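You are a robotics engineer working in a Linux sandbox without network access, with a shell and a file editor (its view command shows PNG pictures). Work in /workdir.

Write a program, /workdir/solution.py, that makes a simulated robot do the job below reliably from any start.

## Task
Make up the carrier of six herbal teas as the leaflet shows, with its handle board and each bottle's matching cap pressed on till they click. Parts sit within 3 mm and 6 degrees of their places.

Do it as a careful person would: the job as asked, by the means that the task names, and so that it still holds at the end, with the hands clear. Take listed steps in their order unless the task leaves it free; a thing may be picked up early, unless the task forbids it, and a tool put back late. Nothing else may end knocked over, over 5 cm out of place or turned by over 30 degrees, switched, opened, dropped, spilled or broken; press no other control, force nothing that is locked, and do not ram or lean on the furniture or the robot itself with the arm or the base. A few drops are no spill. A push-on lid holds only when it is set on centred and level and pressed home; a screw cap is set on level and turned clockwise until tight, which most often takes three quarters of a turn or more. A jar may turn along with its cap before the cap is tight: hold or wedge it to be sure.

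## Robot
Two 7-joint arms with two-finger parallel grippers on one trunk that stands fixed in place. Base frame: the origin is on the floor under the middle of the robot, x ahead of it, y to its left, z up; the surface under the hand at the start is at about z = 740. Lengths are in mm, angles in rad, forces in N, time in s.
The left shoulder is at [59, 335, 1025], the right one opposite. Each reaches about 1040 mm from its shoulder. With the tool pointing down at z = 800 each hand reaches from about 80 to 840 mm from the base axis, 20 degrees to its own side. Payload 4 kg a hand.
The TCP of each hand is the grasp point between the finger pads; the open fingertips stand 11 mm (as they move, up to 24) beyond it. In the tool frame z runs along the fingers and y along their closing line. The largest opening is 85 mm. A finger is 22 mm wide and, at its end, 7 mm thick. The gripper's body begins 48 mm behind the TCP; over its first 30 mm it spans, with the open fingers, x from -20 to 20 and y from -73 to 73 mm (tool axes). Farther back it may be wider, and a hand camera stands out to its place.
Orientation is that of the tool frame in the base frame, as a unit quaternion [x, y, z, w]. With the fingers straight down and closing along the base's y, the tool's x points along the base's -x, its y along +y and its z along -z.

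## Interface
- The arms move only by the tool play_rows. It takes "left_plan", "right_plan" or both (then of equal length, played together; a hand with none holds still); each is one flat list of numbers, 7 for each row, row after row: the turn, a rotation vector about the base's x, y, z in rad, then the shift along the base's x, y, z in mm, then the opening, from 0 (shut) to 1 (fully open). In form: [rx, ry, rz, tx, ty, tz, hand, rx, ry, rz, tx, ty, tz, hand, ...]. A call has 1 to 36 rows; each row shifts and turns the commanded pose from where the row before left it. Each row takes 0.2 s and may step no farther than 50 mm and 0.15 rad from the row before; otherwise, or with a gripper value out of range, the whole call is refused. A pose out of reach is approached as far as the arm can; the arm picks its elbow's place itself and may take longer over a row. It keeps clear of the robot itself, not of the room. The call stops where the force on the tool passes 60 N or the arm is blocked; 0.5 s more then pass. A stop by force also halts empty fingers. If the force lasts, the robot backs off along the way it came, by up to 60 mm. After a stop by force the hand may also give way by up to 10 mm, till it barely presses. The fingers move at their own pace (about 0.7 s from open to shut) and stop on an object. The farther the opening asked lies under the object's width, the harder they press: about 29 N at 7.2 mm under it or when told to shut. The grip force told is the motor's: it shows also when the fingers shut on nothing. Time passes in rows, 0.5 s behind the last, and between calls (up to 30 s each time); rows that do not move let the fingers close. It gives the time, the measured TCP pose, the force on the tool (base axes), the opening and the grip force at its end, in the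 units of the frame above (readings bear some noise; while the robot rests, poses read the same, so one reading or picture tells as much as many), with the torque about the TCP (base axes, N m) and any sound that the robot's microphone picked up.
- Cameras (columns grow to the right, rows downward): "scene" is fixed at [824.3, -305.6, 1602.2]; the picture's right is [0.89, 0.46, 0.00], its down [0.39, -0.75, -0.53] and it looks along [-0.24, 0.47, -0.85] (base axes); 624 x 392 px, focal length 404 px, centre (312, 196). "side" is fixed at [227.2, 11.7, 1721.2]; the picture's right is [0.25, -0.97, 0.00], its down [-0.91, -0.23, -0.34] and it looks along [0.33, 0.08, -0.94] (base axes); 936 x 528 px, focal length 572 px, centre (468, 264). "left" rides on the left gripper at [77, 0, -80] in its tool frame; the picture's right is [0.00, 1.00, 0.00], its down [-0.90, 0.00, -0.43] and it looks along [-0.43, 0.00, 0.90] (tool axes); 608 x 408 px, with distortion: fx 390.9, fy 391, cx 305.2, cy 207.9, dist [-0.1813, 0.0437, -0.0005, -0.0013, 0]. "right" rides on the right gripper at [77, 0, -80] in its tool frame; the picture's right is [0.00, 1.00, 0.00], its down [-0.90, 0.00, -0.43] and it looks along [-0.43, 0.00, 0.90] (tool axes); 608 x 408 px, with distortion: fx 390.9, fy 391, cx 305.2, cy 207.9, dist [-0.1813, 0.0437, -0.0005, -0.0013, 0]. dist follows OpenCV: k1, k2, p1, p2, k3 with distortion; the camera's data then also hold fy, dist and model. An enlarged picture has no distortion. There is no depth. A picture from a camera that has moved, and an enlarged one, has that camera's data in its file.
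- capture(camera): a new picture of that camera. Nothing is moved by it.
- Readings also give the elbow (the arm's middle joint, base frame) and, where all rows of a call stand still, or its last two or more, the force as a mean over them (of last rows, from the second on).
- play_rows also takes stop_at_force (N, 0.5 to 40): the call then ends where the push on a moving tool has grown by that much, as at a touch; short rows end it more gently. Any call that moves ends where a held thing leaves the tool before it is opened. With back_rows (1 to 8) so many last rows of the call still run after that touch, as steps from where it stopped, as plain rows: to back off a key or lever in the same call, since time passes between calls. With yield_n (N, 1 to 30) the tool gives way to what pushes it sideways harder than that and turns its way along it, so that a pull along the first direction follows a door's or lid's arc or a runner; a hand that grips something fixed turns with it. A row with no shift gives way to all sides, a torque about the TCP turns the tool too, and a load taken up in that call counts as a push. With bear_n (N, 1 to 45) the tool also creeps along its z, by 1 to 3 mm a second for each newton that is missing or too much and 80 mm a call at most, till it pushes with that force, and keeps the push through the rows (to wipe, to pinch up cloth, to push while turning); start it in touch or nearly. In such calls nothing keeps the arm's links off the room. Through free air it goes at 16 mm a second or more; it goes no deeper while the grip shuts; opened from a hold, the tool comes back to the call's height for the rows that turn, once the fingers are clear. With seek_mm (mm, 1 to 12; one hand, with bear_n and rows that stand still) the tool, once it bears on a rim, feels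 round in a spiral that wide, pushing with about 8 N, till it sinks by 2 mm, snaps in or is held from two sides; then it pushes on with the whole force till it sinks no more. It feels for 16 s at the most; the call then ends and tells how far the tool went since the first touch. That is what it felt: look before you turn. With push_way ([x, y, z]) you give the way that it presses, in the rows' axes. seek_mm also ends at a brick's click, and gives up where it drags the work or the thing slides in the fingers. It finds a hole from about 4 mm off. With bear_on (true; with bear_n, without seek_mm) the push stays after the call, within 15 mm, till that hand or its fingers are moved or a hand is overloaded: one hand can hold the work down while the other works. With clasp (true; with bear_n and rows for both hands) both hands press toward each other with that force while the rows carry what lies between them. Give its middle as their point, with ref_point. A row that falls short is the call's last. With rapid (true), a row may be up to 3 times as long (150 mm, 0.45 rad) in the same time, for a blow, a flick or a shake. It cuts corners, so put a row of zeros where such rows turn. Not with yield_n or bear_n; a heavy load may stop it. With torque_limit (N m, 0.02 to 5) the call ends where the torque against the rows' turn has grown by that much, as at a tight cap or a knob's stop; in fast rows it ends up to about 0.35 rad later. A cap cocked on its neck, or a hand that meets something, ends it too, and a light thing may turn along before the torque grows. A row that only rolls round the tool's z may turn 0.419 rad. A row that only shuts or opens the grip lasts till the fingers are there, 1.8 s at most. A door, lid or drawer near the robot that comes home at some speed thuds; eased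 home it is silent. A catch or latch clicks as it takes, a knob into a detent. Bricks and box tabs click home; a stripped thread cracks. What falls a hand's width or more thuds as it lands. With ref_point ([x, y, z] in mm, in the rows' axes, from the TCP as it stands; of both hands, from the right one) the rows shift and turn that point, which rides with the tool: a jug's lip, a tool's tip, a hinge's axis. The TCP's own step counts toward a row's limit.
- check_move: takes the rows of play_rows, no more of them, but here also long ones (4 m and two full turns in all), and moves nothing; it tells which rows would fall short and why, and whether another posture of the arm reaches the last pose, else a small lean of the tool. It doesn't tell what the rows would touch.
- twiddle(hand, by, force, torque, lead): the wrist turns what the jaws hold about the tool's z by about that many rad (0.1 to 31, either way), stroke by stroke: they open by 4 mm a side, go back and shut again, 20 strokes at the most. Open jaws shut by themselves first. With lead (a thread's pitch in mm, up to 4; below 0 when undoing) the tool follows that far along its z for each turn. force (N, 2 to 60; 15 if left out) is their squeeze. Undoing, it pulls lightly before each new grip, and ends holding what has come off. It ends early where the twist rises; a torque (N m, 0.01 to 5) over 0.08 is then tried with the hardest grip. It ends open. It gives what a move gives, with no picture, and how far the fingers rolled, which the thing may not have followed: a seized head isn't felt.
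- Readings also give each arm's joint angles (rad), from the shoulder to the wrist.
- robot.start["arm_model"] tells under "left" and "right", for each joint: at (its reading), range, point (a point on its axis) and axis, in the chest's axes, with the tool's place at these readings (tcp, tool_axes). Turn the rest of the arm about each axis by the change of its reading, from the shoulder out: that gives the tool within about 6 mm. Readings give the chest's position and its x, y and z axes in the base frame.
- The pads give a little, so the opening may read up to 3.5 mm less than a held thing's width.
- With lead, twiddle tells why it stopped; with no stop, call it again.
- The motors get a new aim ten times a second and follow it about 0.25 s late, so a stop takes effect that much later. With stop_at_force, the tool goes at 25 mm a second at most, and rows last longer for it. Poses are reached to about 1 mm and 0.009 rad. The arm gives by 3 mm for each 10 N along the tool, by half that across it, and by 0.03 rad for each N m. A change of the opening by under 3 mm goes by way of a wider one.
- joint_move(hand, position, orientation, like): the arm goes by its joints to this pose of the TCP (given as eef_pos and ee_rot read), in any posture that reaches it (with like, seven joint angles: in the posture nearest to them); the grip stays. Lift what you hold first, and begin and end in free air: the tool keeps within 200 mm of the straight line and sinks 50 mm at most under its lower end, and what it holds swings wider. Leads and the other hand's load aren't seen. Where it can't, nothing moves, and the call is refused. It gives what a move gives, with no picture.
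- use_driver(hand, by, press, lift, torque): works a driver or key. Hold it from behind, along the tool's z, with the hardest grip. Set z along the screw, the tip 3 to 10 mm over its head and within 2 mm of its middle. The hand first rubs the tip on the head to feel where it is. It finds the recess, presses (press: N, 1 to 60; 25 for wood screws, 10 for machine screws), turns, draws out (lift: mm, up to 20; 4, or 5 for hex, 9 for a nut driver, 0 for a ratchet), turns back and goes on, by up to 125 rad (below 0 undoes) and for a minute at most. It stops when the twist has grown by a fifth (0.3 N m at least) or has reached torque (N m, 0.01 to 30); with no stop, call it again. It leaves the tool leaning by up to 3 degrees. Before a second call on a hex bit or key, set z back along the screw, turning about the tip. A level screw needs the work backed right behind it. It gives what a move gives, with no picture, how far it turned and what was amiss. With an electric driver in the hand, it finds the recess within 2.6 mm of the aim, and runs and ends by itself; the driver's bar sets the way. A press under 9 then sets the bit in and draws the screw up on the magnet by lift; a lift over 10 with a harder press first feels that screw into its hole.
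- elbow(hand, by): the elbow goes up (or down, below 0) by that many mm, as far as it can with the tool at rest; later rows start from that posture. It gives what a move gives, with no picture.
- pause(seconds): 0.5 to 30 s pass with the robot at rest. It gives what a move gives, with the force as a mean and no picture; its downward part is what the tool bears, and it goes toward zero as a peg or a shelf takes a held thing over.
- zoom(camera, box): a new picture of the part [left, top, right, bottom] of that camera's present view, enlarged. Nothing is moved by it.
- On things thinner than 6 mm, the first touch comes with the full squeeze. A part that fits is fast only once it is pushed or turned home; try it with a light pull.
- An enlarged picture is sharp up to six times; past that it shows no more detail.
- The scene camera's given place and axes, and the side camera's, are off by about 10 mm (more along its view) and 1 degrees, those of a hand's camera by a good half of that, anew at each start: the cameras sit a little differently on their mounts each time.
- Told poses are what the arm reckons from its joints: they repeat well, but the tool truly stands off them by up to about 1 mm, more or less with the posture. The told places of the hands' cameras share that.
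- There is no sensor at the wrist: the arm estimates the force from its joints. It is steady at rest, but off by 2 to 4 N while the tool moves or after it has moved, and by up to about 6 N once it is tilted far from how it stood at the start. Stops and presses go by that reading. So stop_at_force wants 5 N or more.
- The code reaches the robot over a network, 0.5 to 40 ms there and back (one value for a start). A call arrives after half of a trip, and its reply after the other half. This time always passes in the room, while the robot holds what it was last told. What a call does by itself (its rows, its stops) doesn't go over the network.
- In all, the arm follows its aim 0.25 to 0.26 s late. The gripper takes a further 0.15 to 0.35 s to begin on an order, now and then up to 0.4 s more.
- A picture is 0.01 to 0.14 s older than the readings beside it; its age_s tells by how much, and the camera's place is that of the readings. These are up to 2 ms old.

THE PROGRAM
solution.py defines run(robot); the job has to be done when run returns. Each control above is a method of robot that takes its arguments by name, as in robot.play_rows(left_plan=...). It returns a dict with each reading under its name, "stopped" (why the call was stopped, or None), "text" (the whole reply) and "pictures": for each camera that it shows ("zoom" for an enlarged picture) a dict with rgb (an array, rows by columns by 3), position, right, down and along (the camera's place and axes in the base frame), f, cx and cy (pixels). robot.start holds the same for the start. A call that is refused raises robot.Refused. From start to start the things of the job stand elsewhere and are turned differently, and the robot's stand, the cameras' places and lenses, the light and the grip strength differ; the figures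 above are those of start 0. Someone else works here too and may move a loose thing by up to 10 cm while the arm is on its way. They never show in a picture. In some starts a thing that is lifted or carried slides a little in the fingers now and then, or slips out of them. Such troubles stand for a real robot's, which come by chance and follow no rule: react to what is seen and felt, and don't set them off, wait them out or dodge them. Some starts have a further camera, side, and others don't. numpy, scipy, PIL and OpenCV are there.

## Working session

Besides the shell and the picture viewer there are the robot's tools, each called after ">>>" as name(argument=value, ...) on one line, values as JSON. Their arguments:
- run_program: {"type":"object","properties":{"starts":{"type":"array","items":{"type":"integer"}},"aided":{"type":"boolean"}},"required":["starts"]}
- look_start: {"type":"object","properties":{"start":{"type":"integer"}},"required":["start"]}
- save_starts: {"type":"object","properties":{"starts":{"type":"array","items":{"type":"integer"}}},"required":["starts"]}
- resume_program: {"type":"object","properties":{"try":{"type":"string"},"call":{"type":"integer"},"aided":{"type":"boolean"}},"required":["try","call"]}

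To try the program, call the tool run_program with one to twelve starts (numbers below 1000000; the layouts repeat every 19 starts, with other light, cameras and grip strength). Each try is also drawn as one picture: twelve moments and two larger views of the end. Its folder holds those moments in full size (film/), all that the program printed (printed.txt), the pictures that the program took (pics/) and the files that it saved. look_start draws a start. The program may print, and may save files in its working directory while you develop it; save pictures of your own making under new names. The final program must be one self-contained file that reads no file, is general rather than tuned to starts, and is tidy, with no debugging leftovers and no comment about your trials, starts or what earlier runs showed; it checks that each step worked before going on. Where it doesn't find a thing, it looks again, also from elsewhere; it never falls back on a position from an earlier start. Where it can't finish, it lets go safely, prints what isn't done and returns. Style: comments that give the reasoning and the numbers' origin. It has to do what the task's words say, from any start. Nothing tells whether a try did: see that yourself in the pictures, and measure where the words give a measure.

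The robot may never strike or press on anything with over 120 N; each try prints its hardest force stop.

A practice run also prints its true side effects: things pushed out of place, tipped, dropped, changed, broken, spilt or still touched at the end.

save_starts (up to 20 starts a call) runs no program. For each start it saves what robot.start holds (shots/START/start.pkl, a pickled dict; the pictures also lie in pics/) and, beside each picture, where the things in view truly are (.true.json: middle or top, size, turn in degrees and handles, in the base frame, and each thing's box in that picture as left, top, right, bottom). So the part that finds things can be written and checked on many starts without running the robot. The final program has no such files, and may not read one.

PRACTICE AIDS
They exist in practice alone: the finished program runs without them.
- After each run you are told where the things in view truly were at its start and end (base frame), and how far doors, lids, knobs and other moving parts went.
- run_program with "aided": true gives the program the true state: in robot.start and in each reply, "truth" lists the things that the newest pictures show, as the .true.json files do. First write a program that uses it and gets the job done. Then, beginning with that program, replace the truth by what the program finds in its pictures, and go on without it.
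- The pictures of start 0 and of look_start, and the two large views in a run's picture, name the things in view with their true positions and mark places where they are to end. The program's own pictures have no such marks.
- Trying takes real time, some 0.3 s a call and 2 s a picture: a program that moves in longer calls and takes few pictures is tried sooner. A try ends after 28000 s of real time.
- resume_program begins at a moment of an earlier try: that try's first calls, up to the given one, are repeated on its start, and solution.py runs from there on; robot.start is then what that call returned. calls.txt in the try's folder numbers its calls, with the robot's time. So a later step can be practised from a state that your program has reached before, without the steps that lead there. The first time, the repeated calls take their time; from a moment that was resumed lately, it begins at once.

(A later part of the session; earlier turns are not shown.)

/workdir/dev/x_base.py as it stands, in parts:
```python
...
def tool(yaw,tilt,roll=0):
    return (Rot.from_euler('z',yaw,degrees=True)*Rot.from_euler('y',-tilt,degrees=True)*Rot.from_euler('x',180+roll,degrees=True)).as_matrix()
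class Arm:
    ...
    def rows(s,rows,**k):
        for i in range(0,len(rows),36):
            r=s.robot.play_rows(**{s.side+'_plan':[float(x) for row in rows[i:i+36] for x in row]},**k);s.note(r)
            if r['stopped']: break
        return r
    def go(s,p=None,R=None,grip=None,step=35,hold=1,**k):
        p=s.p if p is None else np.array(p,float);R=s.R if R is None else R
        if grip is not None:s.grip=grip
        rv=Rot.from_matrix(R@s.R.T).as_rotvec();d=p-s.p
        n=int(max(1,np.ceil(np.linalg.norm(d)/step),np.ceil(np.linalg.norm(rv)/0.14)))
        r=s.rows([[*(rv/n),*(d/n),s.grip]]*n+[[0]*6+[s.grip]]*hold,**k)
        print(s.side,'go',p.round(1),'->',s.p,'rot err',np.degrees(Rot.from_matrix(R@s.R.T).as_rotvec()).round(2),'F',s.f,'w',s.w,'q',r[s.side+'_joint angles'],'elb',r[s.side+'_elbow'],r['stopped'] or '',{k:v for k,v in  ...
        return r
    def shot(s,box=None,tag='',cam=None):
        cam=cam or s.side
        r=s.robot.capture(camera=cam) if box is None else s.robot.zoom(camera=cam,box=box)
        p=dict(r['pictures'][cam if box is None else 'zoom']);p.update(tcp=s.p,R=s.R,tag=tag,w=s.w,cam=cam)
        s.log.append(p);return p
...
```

```bash
cd /workdir; head -12 runs/003_start0/printed.txt; cat > dev/mont.py <<'EOF'
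import sys,pickle,cv2,numpy as np
def mont(ims,out,cols=3,scale=1,labels=None):
    ims=[np.ascontiguousarray(i[...,::-1]) for i in ims]
    h,w=ims[0].shape[:2];h=int(h*scale);w=int(w*scale)
    ims=[cv2.resize(i,(w,h),interpolation=cv2.INTER_AREA) for i in ims]
    for k,i in enumerate(ims): cv2.putText(i,str(labels[k] if labels else k),(4,16),0,0.5,(0,255,255),1)
    while len(ims)%cols: ims.append(ims[0]*0)
    cv2.imwrite(out,np.vstack([np.hstack(ims[k:k+cols]) for k in range(0,len(ims),cols)]))
if __name__=='__main__':
    L=pickle.load(open(sys.argv[1],'rb'));idx=eval(sys.argv[2]);idx=[i for i in idx if i<len(L)]
    g=float(sys.argv[5]) if len(sys.argv)>5 else 1
    mont([(255*(L[i]['rgb']/255.)**g).astype(np.uint8) for i in idx],'v/m.png',int(sys.argv[3]) if len(sys.argv)>3 else 3,float(sys.argv[4]) if len(sys.argv)>4 else 1,[f"{i} {L[i].get('tag','')}" for i in idx]);print(len(L))
EOF
python3 dev/mont.py runs/003_start0/log.pkl "range(0,9)" 3 1 0.7; cp v/m.png v/m1.png;  python3 dev/mont.py runs/003_start0/log.pkl "[12,13,14,15,16,17,19,20,21]" 3 1 0.7
```

```text
right go [ 450. -350. 1050.] -> [ 449.7 -349.7 1049.7] rot err [-0.11  0.11  0.  ] F [0.7 1.8 0.5] w 85.2 q [-0.798, 0.36, -1.031, 1.592, 0.312, 1.367, 2.873] elb [153.9, -438.0, 1421.1]  {}
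left go [ 480.  200. 1040.] -> [ 480.4  200.3 1040.6] rot err [ 0.32 -0.03 -0.02] F [-0.2  2.5  0.9] w 85.2 q [0.143, 0.335, -0.213, 1.477, 0.066, 1.335, 1.384] elb [197.0, 315.9, 1423.1]  {}
left go [ 480.  200. 1040.] -> [ 480.1  200.2 1040.3] rot err [ 0.22 -0.37  0.13] F [-0.9  0.5  0.5] w 85.2 q [0.377, 0.211, 0.056, 1.651, 0.042, 1.117, -0.337] elb [145.1, 301.8, 1435.8]  {}
left go [598.4 128.9 954.9] -> [598.5 128.5 954.5] rot err [-0.07 -0.15  0.03] F [-0.2  1.  -1.5] w 85.2 q [0.489, 0.454, 0.079, 1.681, 0.19, 0.607, -0.473] elb [226.0, 248.0, 1403.0]  {}
left go [574.  160.2 887.6] -> [573.6 160.4 888.1] rot err [-0.09  0.06 -0.02] F [-0.4  1.8 -0.3] w 85.2 q [1.141, 0.834, 0.866, 2.412, 0.016, -0.824, -0.709] elb [198.1, 47.0, 1304.0]  {}
left go [ 520.  150. 1000.] -> [520.4 150.3 999.7] rot err [-0.02  0.31 -0.35] F [ 1.  -1.8 -0.8] w 85.2 q [0.632, 0.176, 0.536, 2.119, 2.033, -0.492, -1.669] elb [126.0, 290.0, 1438.0]  {}
left go [635.2 156.  887.6] -> [634.7 155.9 886.7] rot err [ 0.19 -0.26 -0.09] F [-0.7 -3.5  3.6] w 85.2 q [-0.045, 1.04, 0.225, 1.223, 1.97, -1.532, -0.813] elb [423.1, 352.0, 1236.1]  {}
left go [ 680.  100. 1000.] -> [ 680.2   99.6 1001.2] rot err [-0.13 -0.16  0.43] F [ 0.3 -2.6  2.6] w 85.2 q [0.122, 0.88, 0.314, 1.011, 2.033, -1.508, -1.251] elb [383.9, 295.9, 1290.9]  {}
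left go [749.   95.9 917.9] -> [749.4  95.8 917.7] rot err [-0.07  0.07 -0.34] F [-0.5 -3.9  2.9] w 85.2 q [-0.012, 1.232, 0.188, 0.717, 1.836, -1.536, -1.178] elb [456.9, 340.0, 1163.0]  {}
left go [ 600.  200. 1020.] -> [ 599.6  200.3 1020. ] rot err [0.17 0.05 0.12] F [ 0.6 -0.4  0. ] w 85.2 q [0.653, 0.405, 0.826, 1.7, 2.285, -0.93, -1.915] elb [200.1, 233.1, 1410.2]  {}
left go [ 500.  100. 1000.] -> [499.4  99.6 999.9] rot err [-0.14 -0.2   0.08] F [-0.3  1.2 -0.3] w 85.2 q [1.674, 0.709, 1.635, 1.913, 2.302, -0.843, -2.916] elb [43.1, 51.9, 1340.0]  {}
right go [ 450. -350. 1050.] -> [ 449.8 -349.6 1050.4] rot err [-0.18  0.15  0.02] F [ 2.8 -0.2 -0.2] w 85.2 q [-0.592, 0.271, -0.695, 1.597, 0.173, 1.335, 1.62] elb [145.8, -396.2, 1431.1]  {}
21
21
```

View /workdir/v/m1.png

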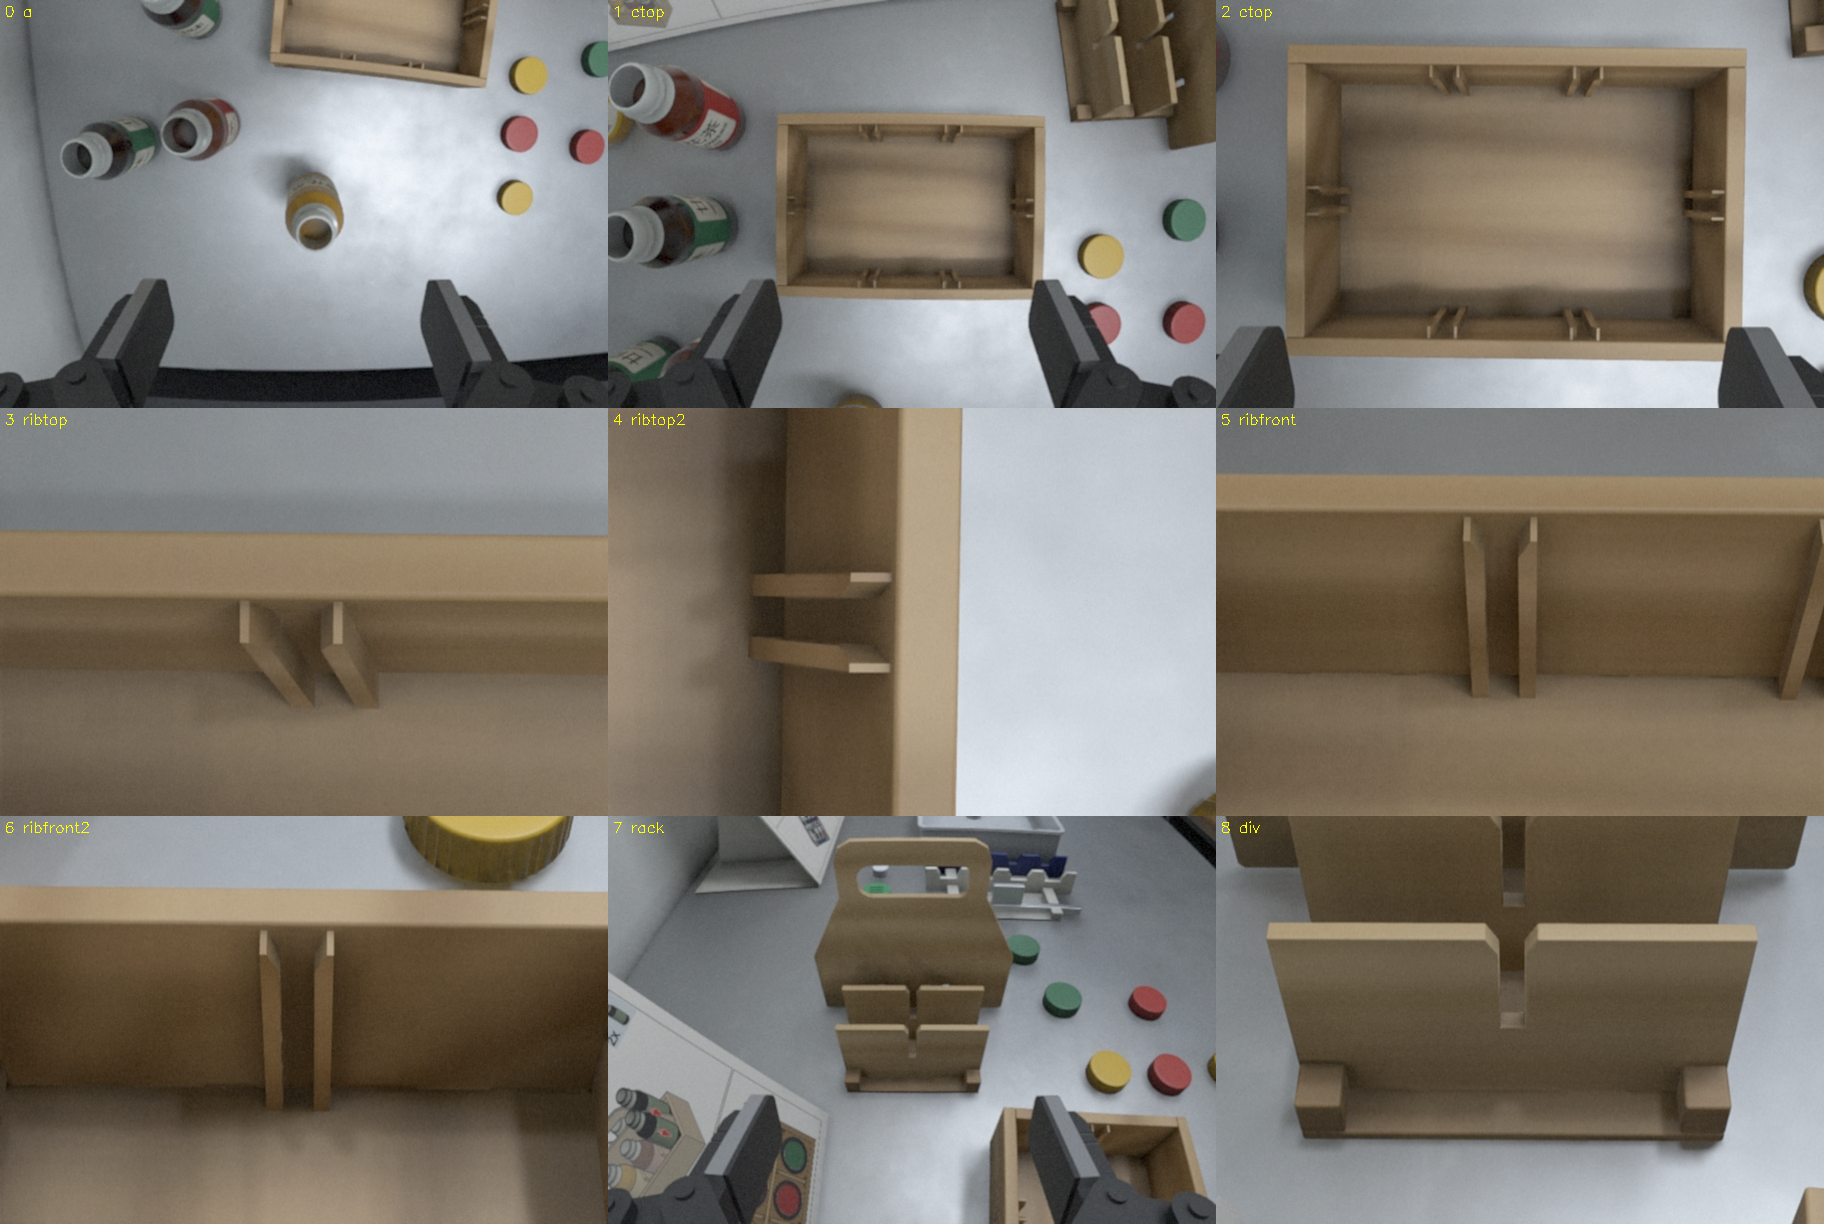

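View /workdir/v/m.png

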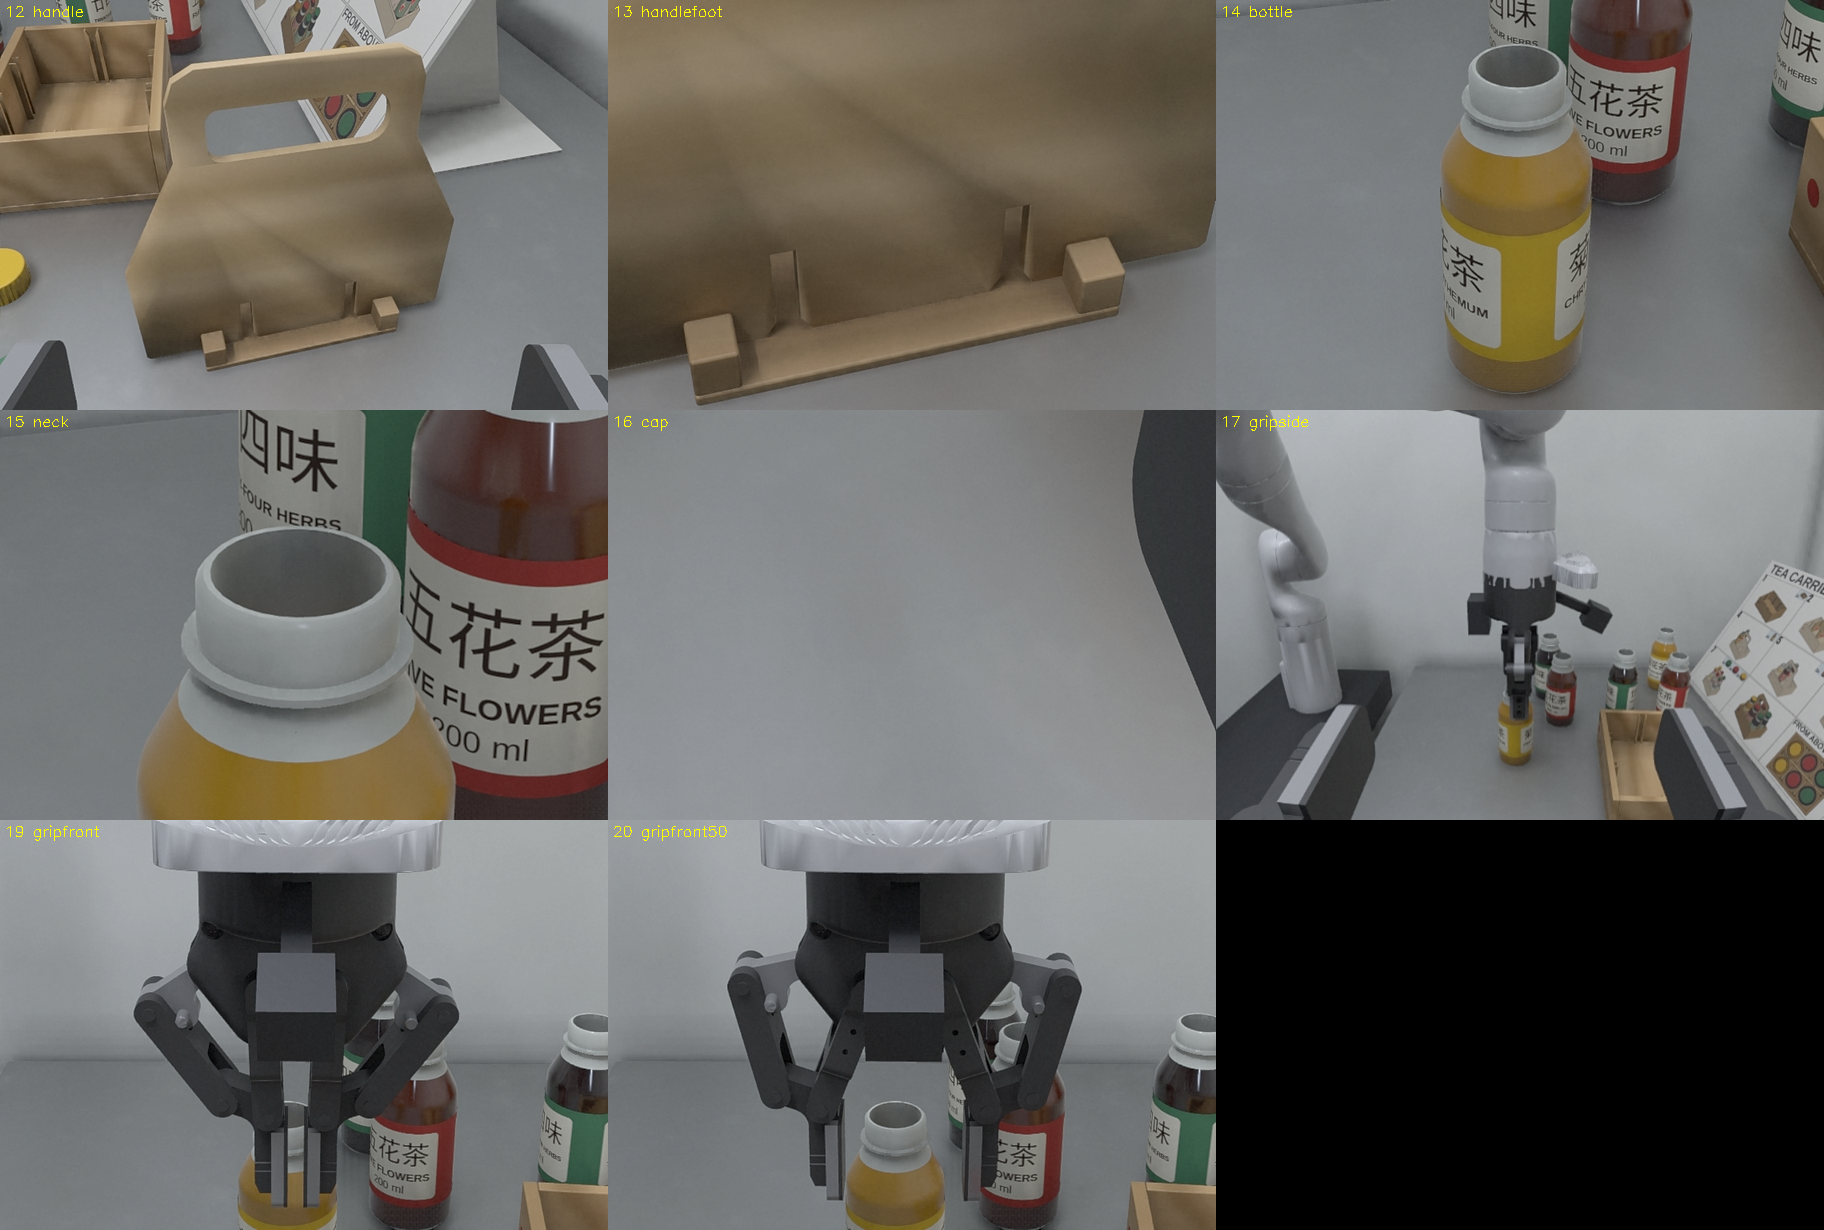

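```bash
cd /workdir; cat > dev/rect.py <<'EOF'
import pickle,cv2,numpy as np
def proj(p,P):
    d=np.asarray(P,float)-p['position']; z=d@p['along']; x=(d@p['right'])/z;y=(d@p['down'])/z
    if 'dist' in p:
        k1,k2,p1,p2,k3=p['dist'];r2=x*x+y*y;k=1+k1*r2+k2*r2*r2
        x,y=x*k+2*p1*x*y+p2*(r2+2*x*x),y*k+p1*(r2+2*y*y)+2*p2*x*y
    return np.stack([p['cx']+p['f']*x,p['cy']+p.get('fy',p['f'])*y],-1)
def rect(p,O,U,V,ur,vr,s=3,grid=10,g=0.7):
    u,v=np.meshgrid(np.arange(ur[0],ur[1],1/s),np.arange(vr[1],vr[0],-1/s))
    uv=proj(p,np.array(O)+u[...,None]*np.array(U)+v[...,None]*np.array(V)).astype(np.float32)
    im=cv2.remap((255*(p['rgb']/255.)**g).astype(np.uint8),uv[...,0],uv[...,1],cv2.INTER_CUBIC)[...,::-1].copy();o=im.copy()
    for a in range(int(np.ceil(ur[0]/grid))*grid,int(ur[1]),grid):
        x=int(round((a-ur[0])*s));cv2.line(o,(x,0),(x,im.shape[0]),(255,255,0),1)
        if a%(2*grid)==0:cv2.putText(im,str(a),(x+1,10),0,.35,(0,0,255));cv2.putText(o,str(a),(x+1,10),0,.35,(0,0,255))
    for a in range(int(np.ceil(vr[0]/grid))*grid,int(vr[1]),grid):
        y=int(round((vr[1]-a)*s));cv2.line(o,(0,y),(im.shape[1],y),(255,255,0),1);cv2.putText(im,str(a),(1,y-1),0,.35,(0,0,255));cv2.putText(o,str(a),(1,y-1),0,.35,(0,0,255))
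    return cv2.addWeighted(im,.75,o,.25,0)
EOF
cd dev; python3 -c "
from rect import *
L=pickle.load(open('../runs/003_start0/log.pkl','rb'))
a=rect(L[17],[450.6,100,900],[1,0,0],[0,0,1],(-70,120),(-40,170));b=rect(L[18],[450.6,100,900],[1,0,0],[0,0,1],(-70,120),(-40,170))
c=rect(L[19],[450.1,100,900],[1,0,0],[0,0,1],(-90,0),(-40,170));d=rect(L[20],[450.1,100,900],[1,0,0],[0,0,1],(0,90),(-40,170))
cv2.imwrite('../v/m.png',np.hstack([b,c,d]))
"
```

```text
(no output)
```

View /workdir/v/m.png

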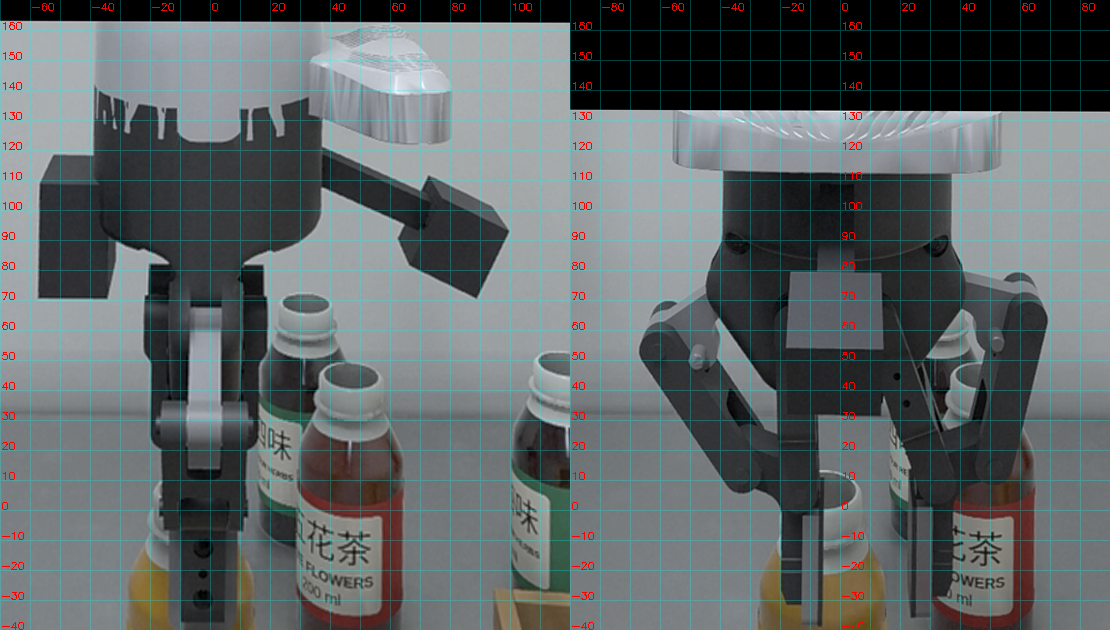

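```bash
cd /workdir
cd dev; python3 -c "
from rect import *
from scipy.spatial.transform import Rotation as Rot
from scipy.optimize import least_squares
L=pickle.load(open('../runs/003_start0/log.pkl','rb'))
def pnp(p,P,uv):
    def cam(x):
        R=Rot.from_rotvec(x[:3]).as_matrix();q=dict(p);q['position']=p['position']+x[3:]
        for k in('right','down','along'):q[k]=R@p[k]
        return q
    r=least_squares(lambda x:np.r_[(proj(cam(x),P)-uv).ravel(),x[:3]*100,x[3:]*.1],np.zeros(6));print(r.x.round(3),np.abs(r.fun).max());return cam(r.x)
h=L[12]
a=rect(h,[749,-117.5,744],[1,0,0],[0,0,1],(-100,100),(-10,185),s=4)
b=rect(L[8],[749,-32.5,744],[1,0,0],[0,0,1],(-70,70),(-10,80),s=4)
c=rect(L[13],[749,-117.5,744],[1,0,0],[0,0,1],(-50,90),(-10,95),s=4)
n=L[14];d=np.array([445,190,0])-n['position']*[1,1,0];d/=np.linalg.norm(d)
e=rect(n,[445,190,740],[d[1],-d[0],0],[0,0,1],(-40,40),(-35,160),s=4)
cv2.imwrite('../v/m.png',np.hstack([a,np.vstack([b,c]),e]))
"
```

```text
(no output)
```

View /workdir/v/m.png

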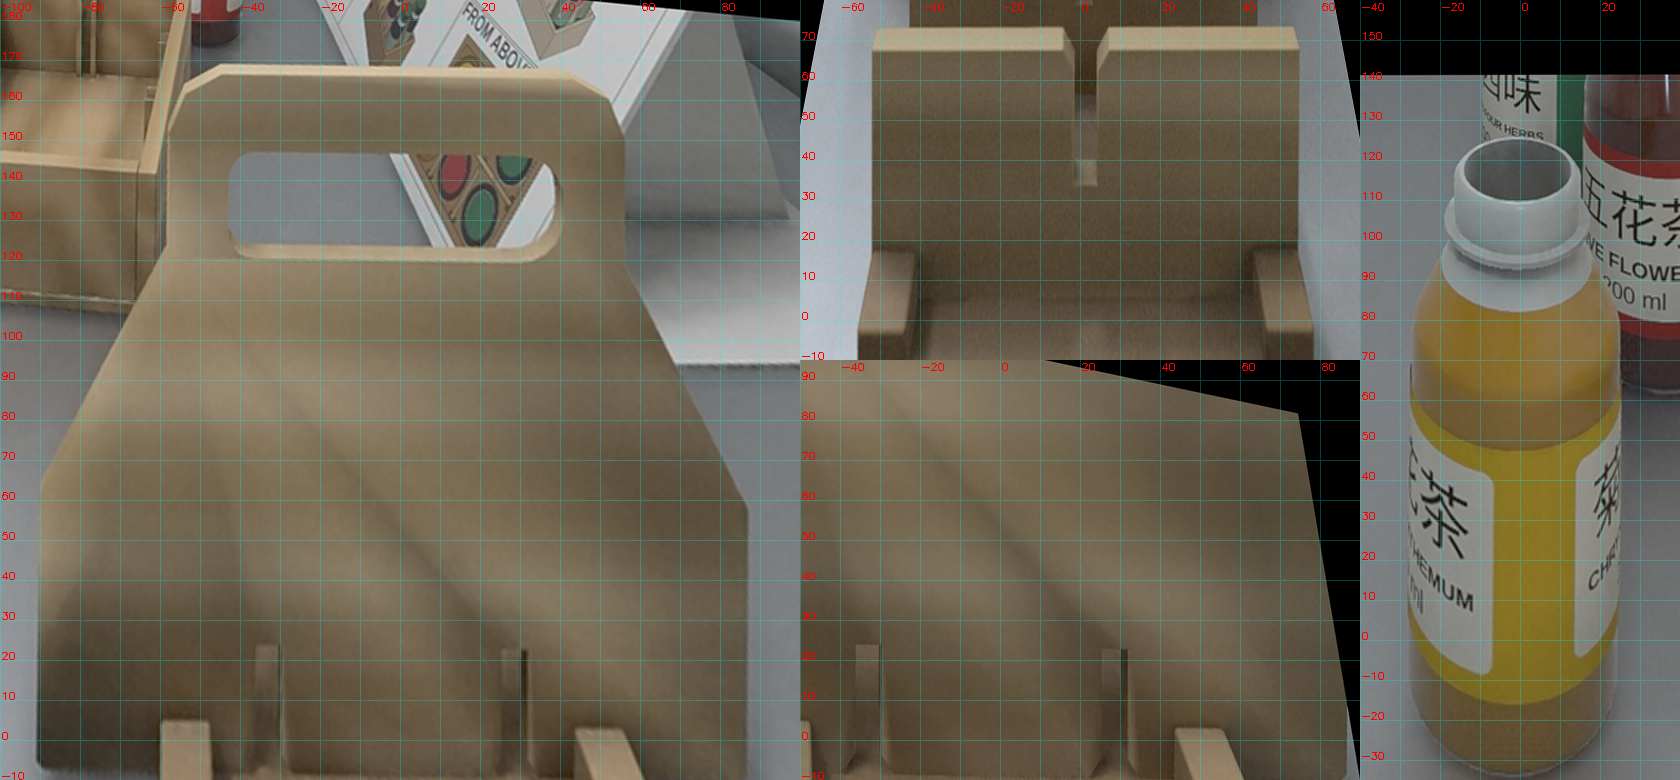

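```bash
cd /workdir
cat dev/x_base.py > dev/aided1.py; cat >> dev/aided1.py <<'EOF'
def tip(w): return 10.5+np.sqrt(57.15**2-(w/2-5)**2)-43.04
def run(robot):
    L=Arm(robot,'left');Rr=Arm(robot,'right')
    try: job(robot,L,Rr)
    finally: pickle.dump(L.log+Rr.log,open('log.pkl','wb'))
def truth(robot,name,near=None,cam='scene'):
    r=robot.capture(camera=cam)
    T=[t for t in r['truth'] if name in t['name']]
    if near is not None:
        T.sort(key=lambda t:np.linalg.norm(np.array(t['centre'])[:2]-near[:2]));T=T[:1]
    for t in T: print('   TRUTH',t['name'],t['centre'],t['yaw'],t['tilt'],t['foot_top_z'])
    return T
def down(A,dz,force,step=2.5,**k):
    n=int(np.ceil(dz/step));r=A.rows([[0,0,0,0,0,-dz/n,A.grip]]*n,stop_at_force=force,**k)
    print('  down',A.p,A.f,A.w,r['stopped'],[l for l in r['text'].split('\n') if l.split(':')[0].split('_')[0].split(' ')[0] not in('left','right','chest','time')]);return r
def grip(A,w):
    A.grip=w/85.;r=A.rows([[0]*6+[A.grip]]*2);print('  grip',A.w,r[A.side+'_grasp_force'],A.f)
def job(robot,L,Rr):
    Z=np.array([0,0,1.])
    Rr.go([500,-300,1050],tool(100,0));Rr.go([520,-300,1050],tool(0,10))
    L.go([480,200,1040],tool(-100,0));L.go([520,150,1000],tool(0,15))
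    c=truth(robot,'carrier')[0];C=np.array(c['centre']);yaw=c['yaw']+90
    U=np.array([np.cos(np.radians(yaw)),np.sin(np.radians(yaw)),0]);V=np.cross(Z,U)
    h=np.array(truth(robot,'handle')[0]['centre'])
    R=tool(0,40);p=np.r_[h[:2],914-9]-R[:,2]*(tip(5)-14)
    Rr.go(p+60*Z,R,grip=.3);Rr.shot(tag='hpre');Rr.go(p,step=15);grip(Rr,0);Rr.shot(tag='hgrip')
    offH=Rr.R.T@(np.r_[h[:2],744]-Rr.p)
    Rr.go(p+40*Z,step=10);Rr.go([600,-330,980],tool(45,40));Rr.shot(tag='hheld')
    truth(robot,'handle',cam='right')
    for k,y in enumerate((-35,-75)):
        d=np.array(truth(robot,'divider',np.array([749,y]))[0]['centre'])
        R=tool(0,25);p=np.r_[d[:2],810-9]-R[:,2]*(tip(5)-10)
        L.go(p+70*Z,R,grip=.28);L.shot(tag='dpre');L.go(p,step=15);grip(L,0);L.shot(tag='dgrip')
        off=L.R.T@(np.r_[d[:2],744]-L.p)
        L.go(p+80*Z,step=10)
        R=tool(yaw,25);g=np.r_[C[:2],0]+V*(30-60*k)
        L.go(g+Z*812-R@off,R,step=20);L.go(g+Z*806-R@off,R);L.go(g+Z*806-R@off,R);L.shot(tag='dover')
        truth(robot,'divider',g,cam='left')
        down(L,18,8,1.5);down(L,48,8)
        grip(L,22);L.go(L.p+80*Z);truth(robot,'divider',g)
    L.go([500,300,1020],tool(0,15))
    R=tool(yaw+90,40);g=np.r_[C[:2],0]
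    Rr.go([600,-150,1000],R,step=20)
    Rr.go(g+Z*824-R@offH,R,step=20);Rr.go(g+Z*816-R@offH,R);Rr.go(g+Z*816-R@offH,R);Rr.shot(tag='hover');truth(robot,'handle')
    down(Rr,25,8,1.5);down(Rr,50,8);truth(robot,'handle')
    down(Rr,15,30,1);truth(robot,'handle')
    grip(Rr,25);Rr.go(Rr.p+50*Z);Rr.go([520,-350,1020],tool(45,30));truth(robot,'handle')
    c=truth(robot,'carrier')[0];C=np.array(c['centre'])
    cells={}
    for k,col in enumerate(('yellow','red','green')):
        B=sorted(truth(robot,col+' tea'),key=lambda t:t['centre'][0])
        for b,s in zip(B,(1,-1)):
            tilt=10 if s>0 else 18
            b=np.array(truth(robot,col+' tea',np.array(b['centre']))[0]['centre'])
            R=tool(0,tilt);p=np.r_[b[:2],864-11]-R[:,2]*tip(32)
            L.go(p+100*Z,R,grip=.6);L.shot(tag='bpre');L.go(p,step=15);grip(L,0);L.shot(tag='bgrip')
            off=L.R.T@(np.r_[b[:2],740]-L.p)
            L.go(p+135*Z,step=15)
            R=tool(yaw,tilt);g=np.r_[C[:2],0]+V*(60-60*k)+U*30*s
            L.go(g+Z*875-R@off+V*(100+60*k)+U*s*8,R,step=20);L.go(g+Z*830-R@off+U*s*8,R,step=20);L.go(g+Z*817-R@off,R);L.go(g+Z*817-R@off,R);L.shot(tag='bover');truth(robot,col+' tea',g,cam='left')
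            down(L,25,8,2);down(L,52,8)
            grip(L,46);L.go(L.p+100*Z);cells[col,s]=np.array(truth(robot,col+' tea',g,cam='left')[0]['centre'])
    for k,col in enumerate(('yellow','red','green')):
        B=sorted(truth(robot,col+' bottle cap'),key=lambda t:np.hypot(t['centre'][0]-60,t['centre'][1]-330))
        for b,s in zip(B,(1,-1)):
            tilt=10 if s>0 else 15
            b=np.array(truth(robot,col+' bottle cap',np.array(b['centre']))[0]['centre'])
            R=tool(0,tilt);p=np.r_[b[:2],744.5]-R[:,2]*tip(38)
            L.go([500,50,980],R,grip=.62);L.go(p+100*Z,R);L.shot(tag='cpre');L.go(p,step=15);grip(L,0);L.shot(tag='cgrip')
            off=L.R.T@(np.r_[b[:2],740]-L.p)
            L.go(p+100*Z,step=15);L.go([500,50,980])
            R=tool(yaw,tilt);g=cells[col,s]*[1,1,0]
            L.go(g+Z*935-R@off,R,step=20);L.go(g+Z*874-R@off,R,step=15);L.go(g+Z*874-R@off,R);L.shot(tag='cover');truth(robot,col+' bottle cap',g,cam='left')
            down(L,20,6,1);down(L,15,30,.7);truth(robot,col+' bottle cap',g,cam='left')
            grip(L,50);L.go(L.p+80*Z);truth(robot,col+' bottle cap',g,cam='left');L.shot(tag='cdone')
    L.go([500,250,1020])
EOF
cp dev/aided1.py solution.py
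```

```text
(no output)
```

>>> run_program(starts=[0], aided=true)

```text
start 0: the program ran to its end; ended at 422 s after 307 calls; force stops 0; side effects: none; picture: runs/004_start0/film.png
truly, at the start (base frame, mm): wooden bottle carrier middle [632.0, 126.0, 771.0], turned -95.0 degrees; short divider middle [749.0, -35.0, 777.0], turned 0.0 degrees; short divider middle [749.0, -75.0, 777.0], turned 0.0 degrees; yellow tea bottle middle [445.0, 190.0, 802.0], turned -4.0 degrees; yellow tea bottle middle [739.0, 405.0, 802.0], turned 34.0 degrees; red tea bottle middle [720.0, 289.0, 802.0], turned 9.0 degrees; red tea bottle middle [521.0, 288.0, 802.0], turned 50.0 degrees; green tea bottle middle [630.0, 303.0, 802.0], turned -11.0 degrees; green tea bottle middle [506.0, 373.0, 802.0], turned 14.0 degrees; handle board middle [749.0, -115.0, 829.0], turned 0.0 degrees; yellow bottle cap middle [575.0, -34.0, 747.0], turned 62.0 degrees; yellow bottle cap middle [444.0, -34.0, 747.0], turned 71.0 degrees; red bottle cap middle [503.0, -118.0, 747.0], turned 108.0 degrees; red bottle cap middle [514.0, -30.0, 747.0], turned 90.0 degrees; green bottle cap middle [626.0, -198.0, 747.0], turned 119.0 degrees; green bottle cap middle [599.0, -121.0, 747.0], turned 93.0 degrees
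truly, at the end (base frame, mm): wooden bottle carrier middle [633.0, 126.0, 771.0], turned -95.0 degrees; short divider middle [635.0, 155.0, 781.0], turned -5.0 degrees; short divider middle [631.0, 97.0, 781.0], turned -5.0 degrees; yellow tea bottle middle [670.0, 182.0, 810.0], turned -8.0 degrees; yellow tea bottle middle [609.0, 188.0, 810.0], turned 22.0 degrees; red tea bottle middle [600.0, 60.0, 832.0], turned -132.0 degrees; red tea bottle middle [653.0, 33.0, 828.0], turned -25.0 degrees; green tea bottle middle [437.0, 53.0, 765.0], turned -84.0 degrees; green tea bottle middle [809.0, 16.0, 765.0], turned -172.0 degrees; handle board middle [633.0, 126.0, 833.0], turned 85.0 degrees; yellow bottle cap middle [609.0, 188.0, 868.0], turned 58.0 degrees; yellow bottle cap middle [670.0, 182.0, 868.0], turned 68.0 degrees; red bottle cap middle [608.0, 120.0, 755.0], turned 99.0 degrees; red bottle cap middle [670.0, 130.0, 755.0], turned 85.0 degrees; green bottle cap middle [437.0, 52.0, 797.0], turned 114.0 degrees; green bottle cap middle [732.0, 6.0, 747.0], turned 85.0 degrees
8] w 50.0 q [0.442, 1.229, 0.072, 0.019, -0.01, 1.714, -0.358] elb [420.8, 164.9, 1165.8]  {}
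   TRUTH green bottle cap [732.0, 6.0, 747.0] 85.0 0 [740.0, 755.0]
   TRUTH green bottle cap [626.0, -198.0, 747.0] 119.0 0 [740.0, 755.0]
left go [500.  50. 980.] -> [500.2  49.6 979.4] rot err [-0.13  0.17  0.1 ] F [-1.  -0.2 -0.3] w 52.8 q [0.756, 0.415, 0.138, 1.59, 0.127, 0.93, -0.696] elb [188.0, 216.9, 1409.1]  {}
left go [ 620.1 -198.   866.6] -> [ 620.  -197.9  866.6] rot err [-0.13  0.06  0.1 ] F [ 0.   0.3 -1.2] w 52.8 q [0.85, 1.25, 0.134, 0.293, 0.066, 1.422, -0.819] elb [328.1, 34.2, 1156.9]  {}
left go [ 620.1 -198.   766.6] -> [ 619.7 -197.7  767.4] rot err [0. 0. 0.] F [-0.2  0.3 -0.2] w 52.8 q [0.86, 1.306, 0.136, 0.483, 0.07, 1.178, -0.853] elb [328.9, 25.0, 1134.0]  {}
  grip 38.0 28.1 [-0.7  0.4 -0.4]
left go [ 620.1 -198.   866.6] -> [ 619.9 -197.6  867.5] rot err [-0.   -0.11 -0.  ] F [-0.5  0.1 -0.3] w 38.0 q [0.846, 1.25, 0.131, 0.291, 0.061, 1.426, -0.815] elb [328.8, 35.0, 1157.0]  {}
left go [500.  50. 980.] -> [500.   50.1 979.7] rot err [0.   0.11 0.  ] F [-0.2  1.6  0.2] w 38.0 q [0.744, 0.417, 0.127, 1.585, 0.122, 0.937, -0.691] elb [189.0, 218.0, 1409.0]  {}
left go [431.1  52.7 961.7] -> [430.9  52.4 961.5] rot err [-0.15  0.2  -0.28] F [ 1.  -0.4 -0.1] w 38.0 q [0.829, 0.311, 0.105, 1.812, 0.178, 0.817, -0.757] elb [151.2, 238.0, 1425.0]  {}
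left go [431.1  52.7 900.7] -> [431.4  53.4 900.8] rot err [ 0.35 -0.3   0.13] F [-1.8  0.5  0. ] w 38.0 q [0.813, 0.4, 0.103, 1.911, 0.182, 0.627, -0.77] elb [177.0, 214.1, 1412.0]  {}
left go [431.1  52.7 900.7] -> [431.6  52.5 900.7] rot err [0.13 0.18 0.22] F [ 1.3 -1.1 -1. ] w 38.0 q [0.827, 0.401, 0.11, 1.913, 0.194, 0.623, -0.785] elb [175.9, 211.8, 1412.0]  {}
   TRUTH green bottle cap [438.0, 52.0, 881.0] 114.0 0 [874.0, 889.0]
  down [431.7  52.3 880.1] [-1.3  0.  -0.1] 38.0 None []
  down [431.3  52.5 865. ] [-0.4  0.3  1.8] 38.0 None []
   TRUTH green bottle cap [437.0, 52.0, 846.0] 114.0 0 [838.0, 853.0]
  grip 50.0 0.1 [-0.3  0.2  1.4]
left go [431.3  52.5 945. ] -> [431.3  52.8 945.5] rot err [-0.36 -0.1   0.07] F [-1.2  0.3 -0.5] w 50.0 q [0.822, 0.333, 0.099, 1.841, 0.183, 0.766, -0.759] elb [158.0, 231.9, 1422.2]  {}
   TRUTH green bottle cap [437.0, 52.0, 797.0] 114.0 1 [789.0, 805.0]
left go [ 500.  250. 1020.] -> [ 499.9  250.3 1019.7] rot err [ 0.11 -0.01  0.02] F [-1.4 -0.3 -1.5] w 50.0 q [0.34, 0.18, 0.169, 1.785, -0.007, 0.915, -0.082] elb [134.0, 310.0, 1438.9]  {}
```

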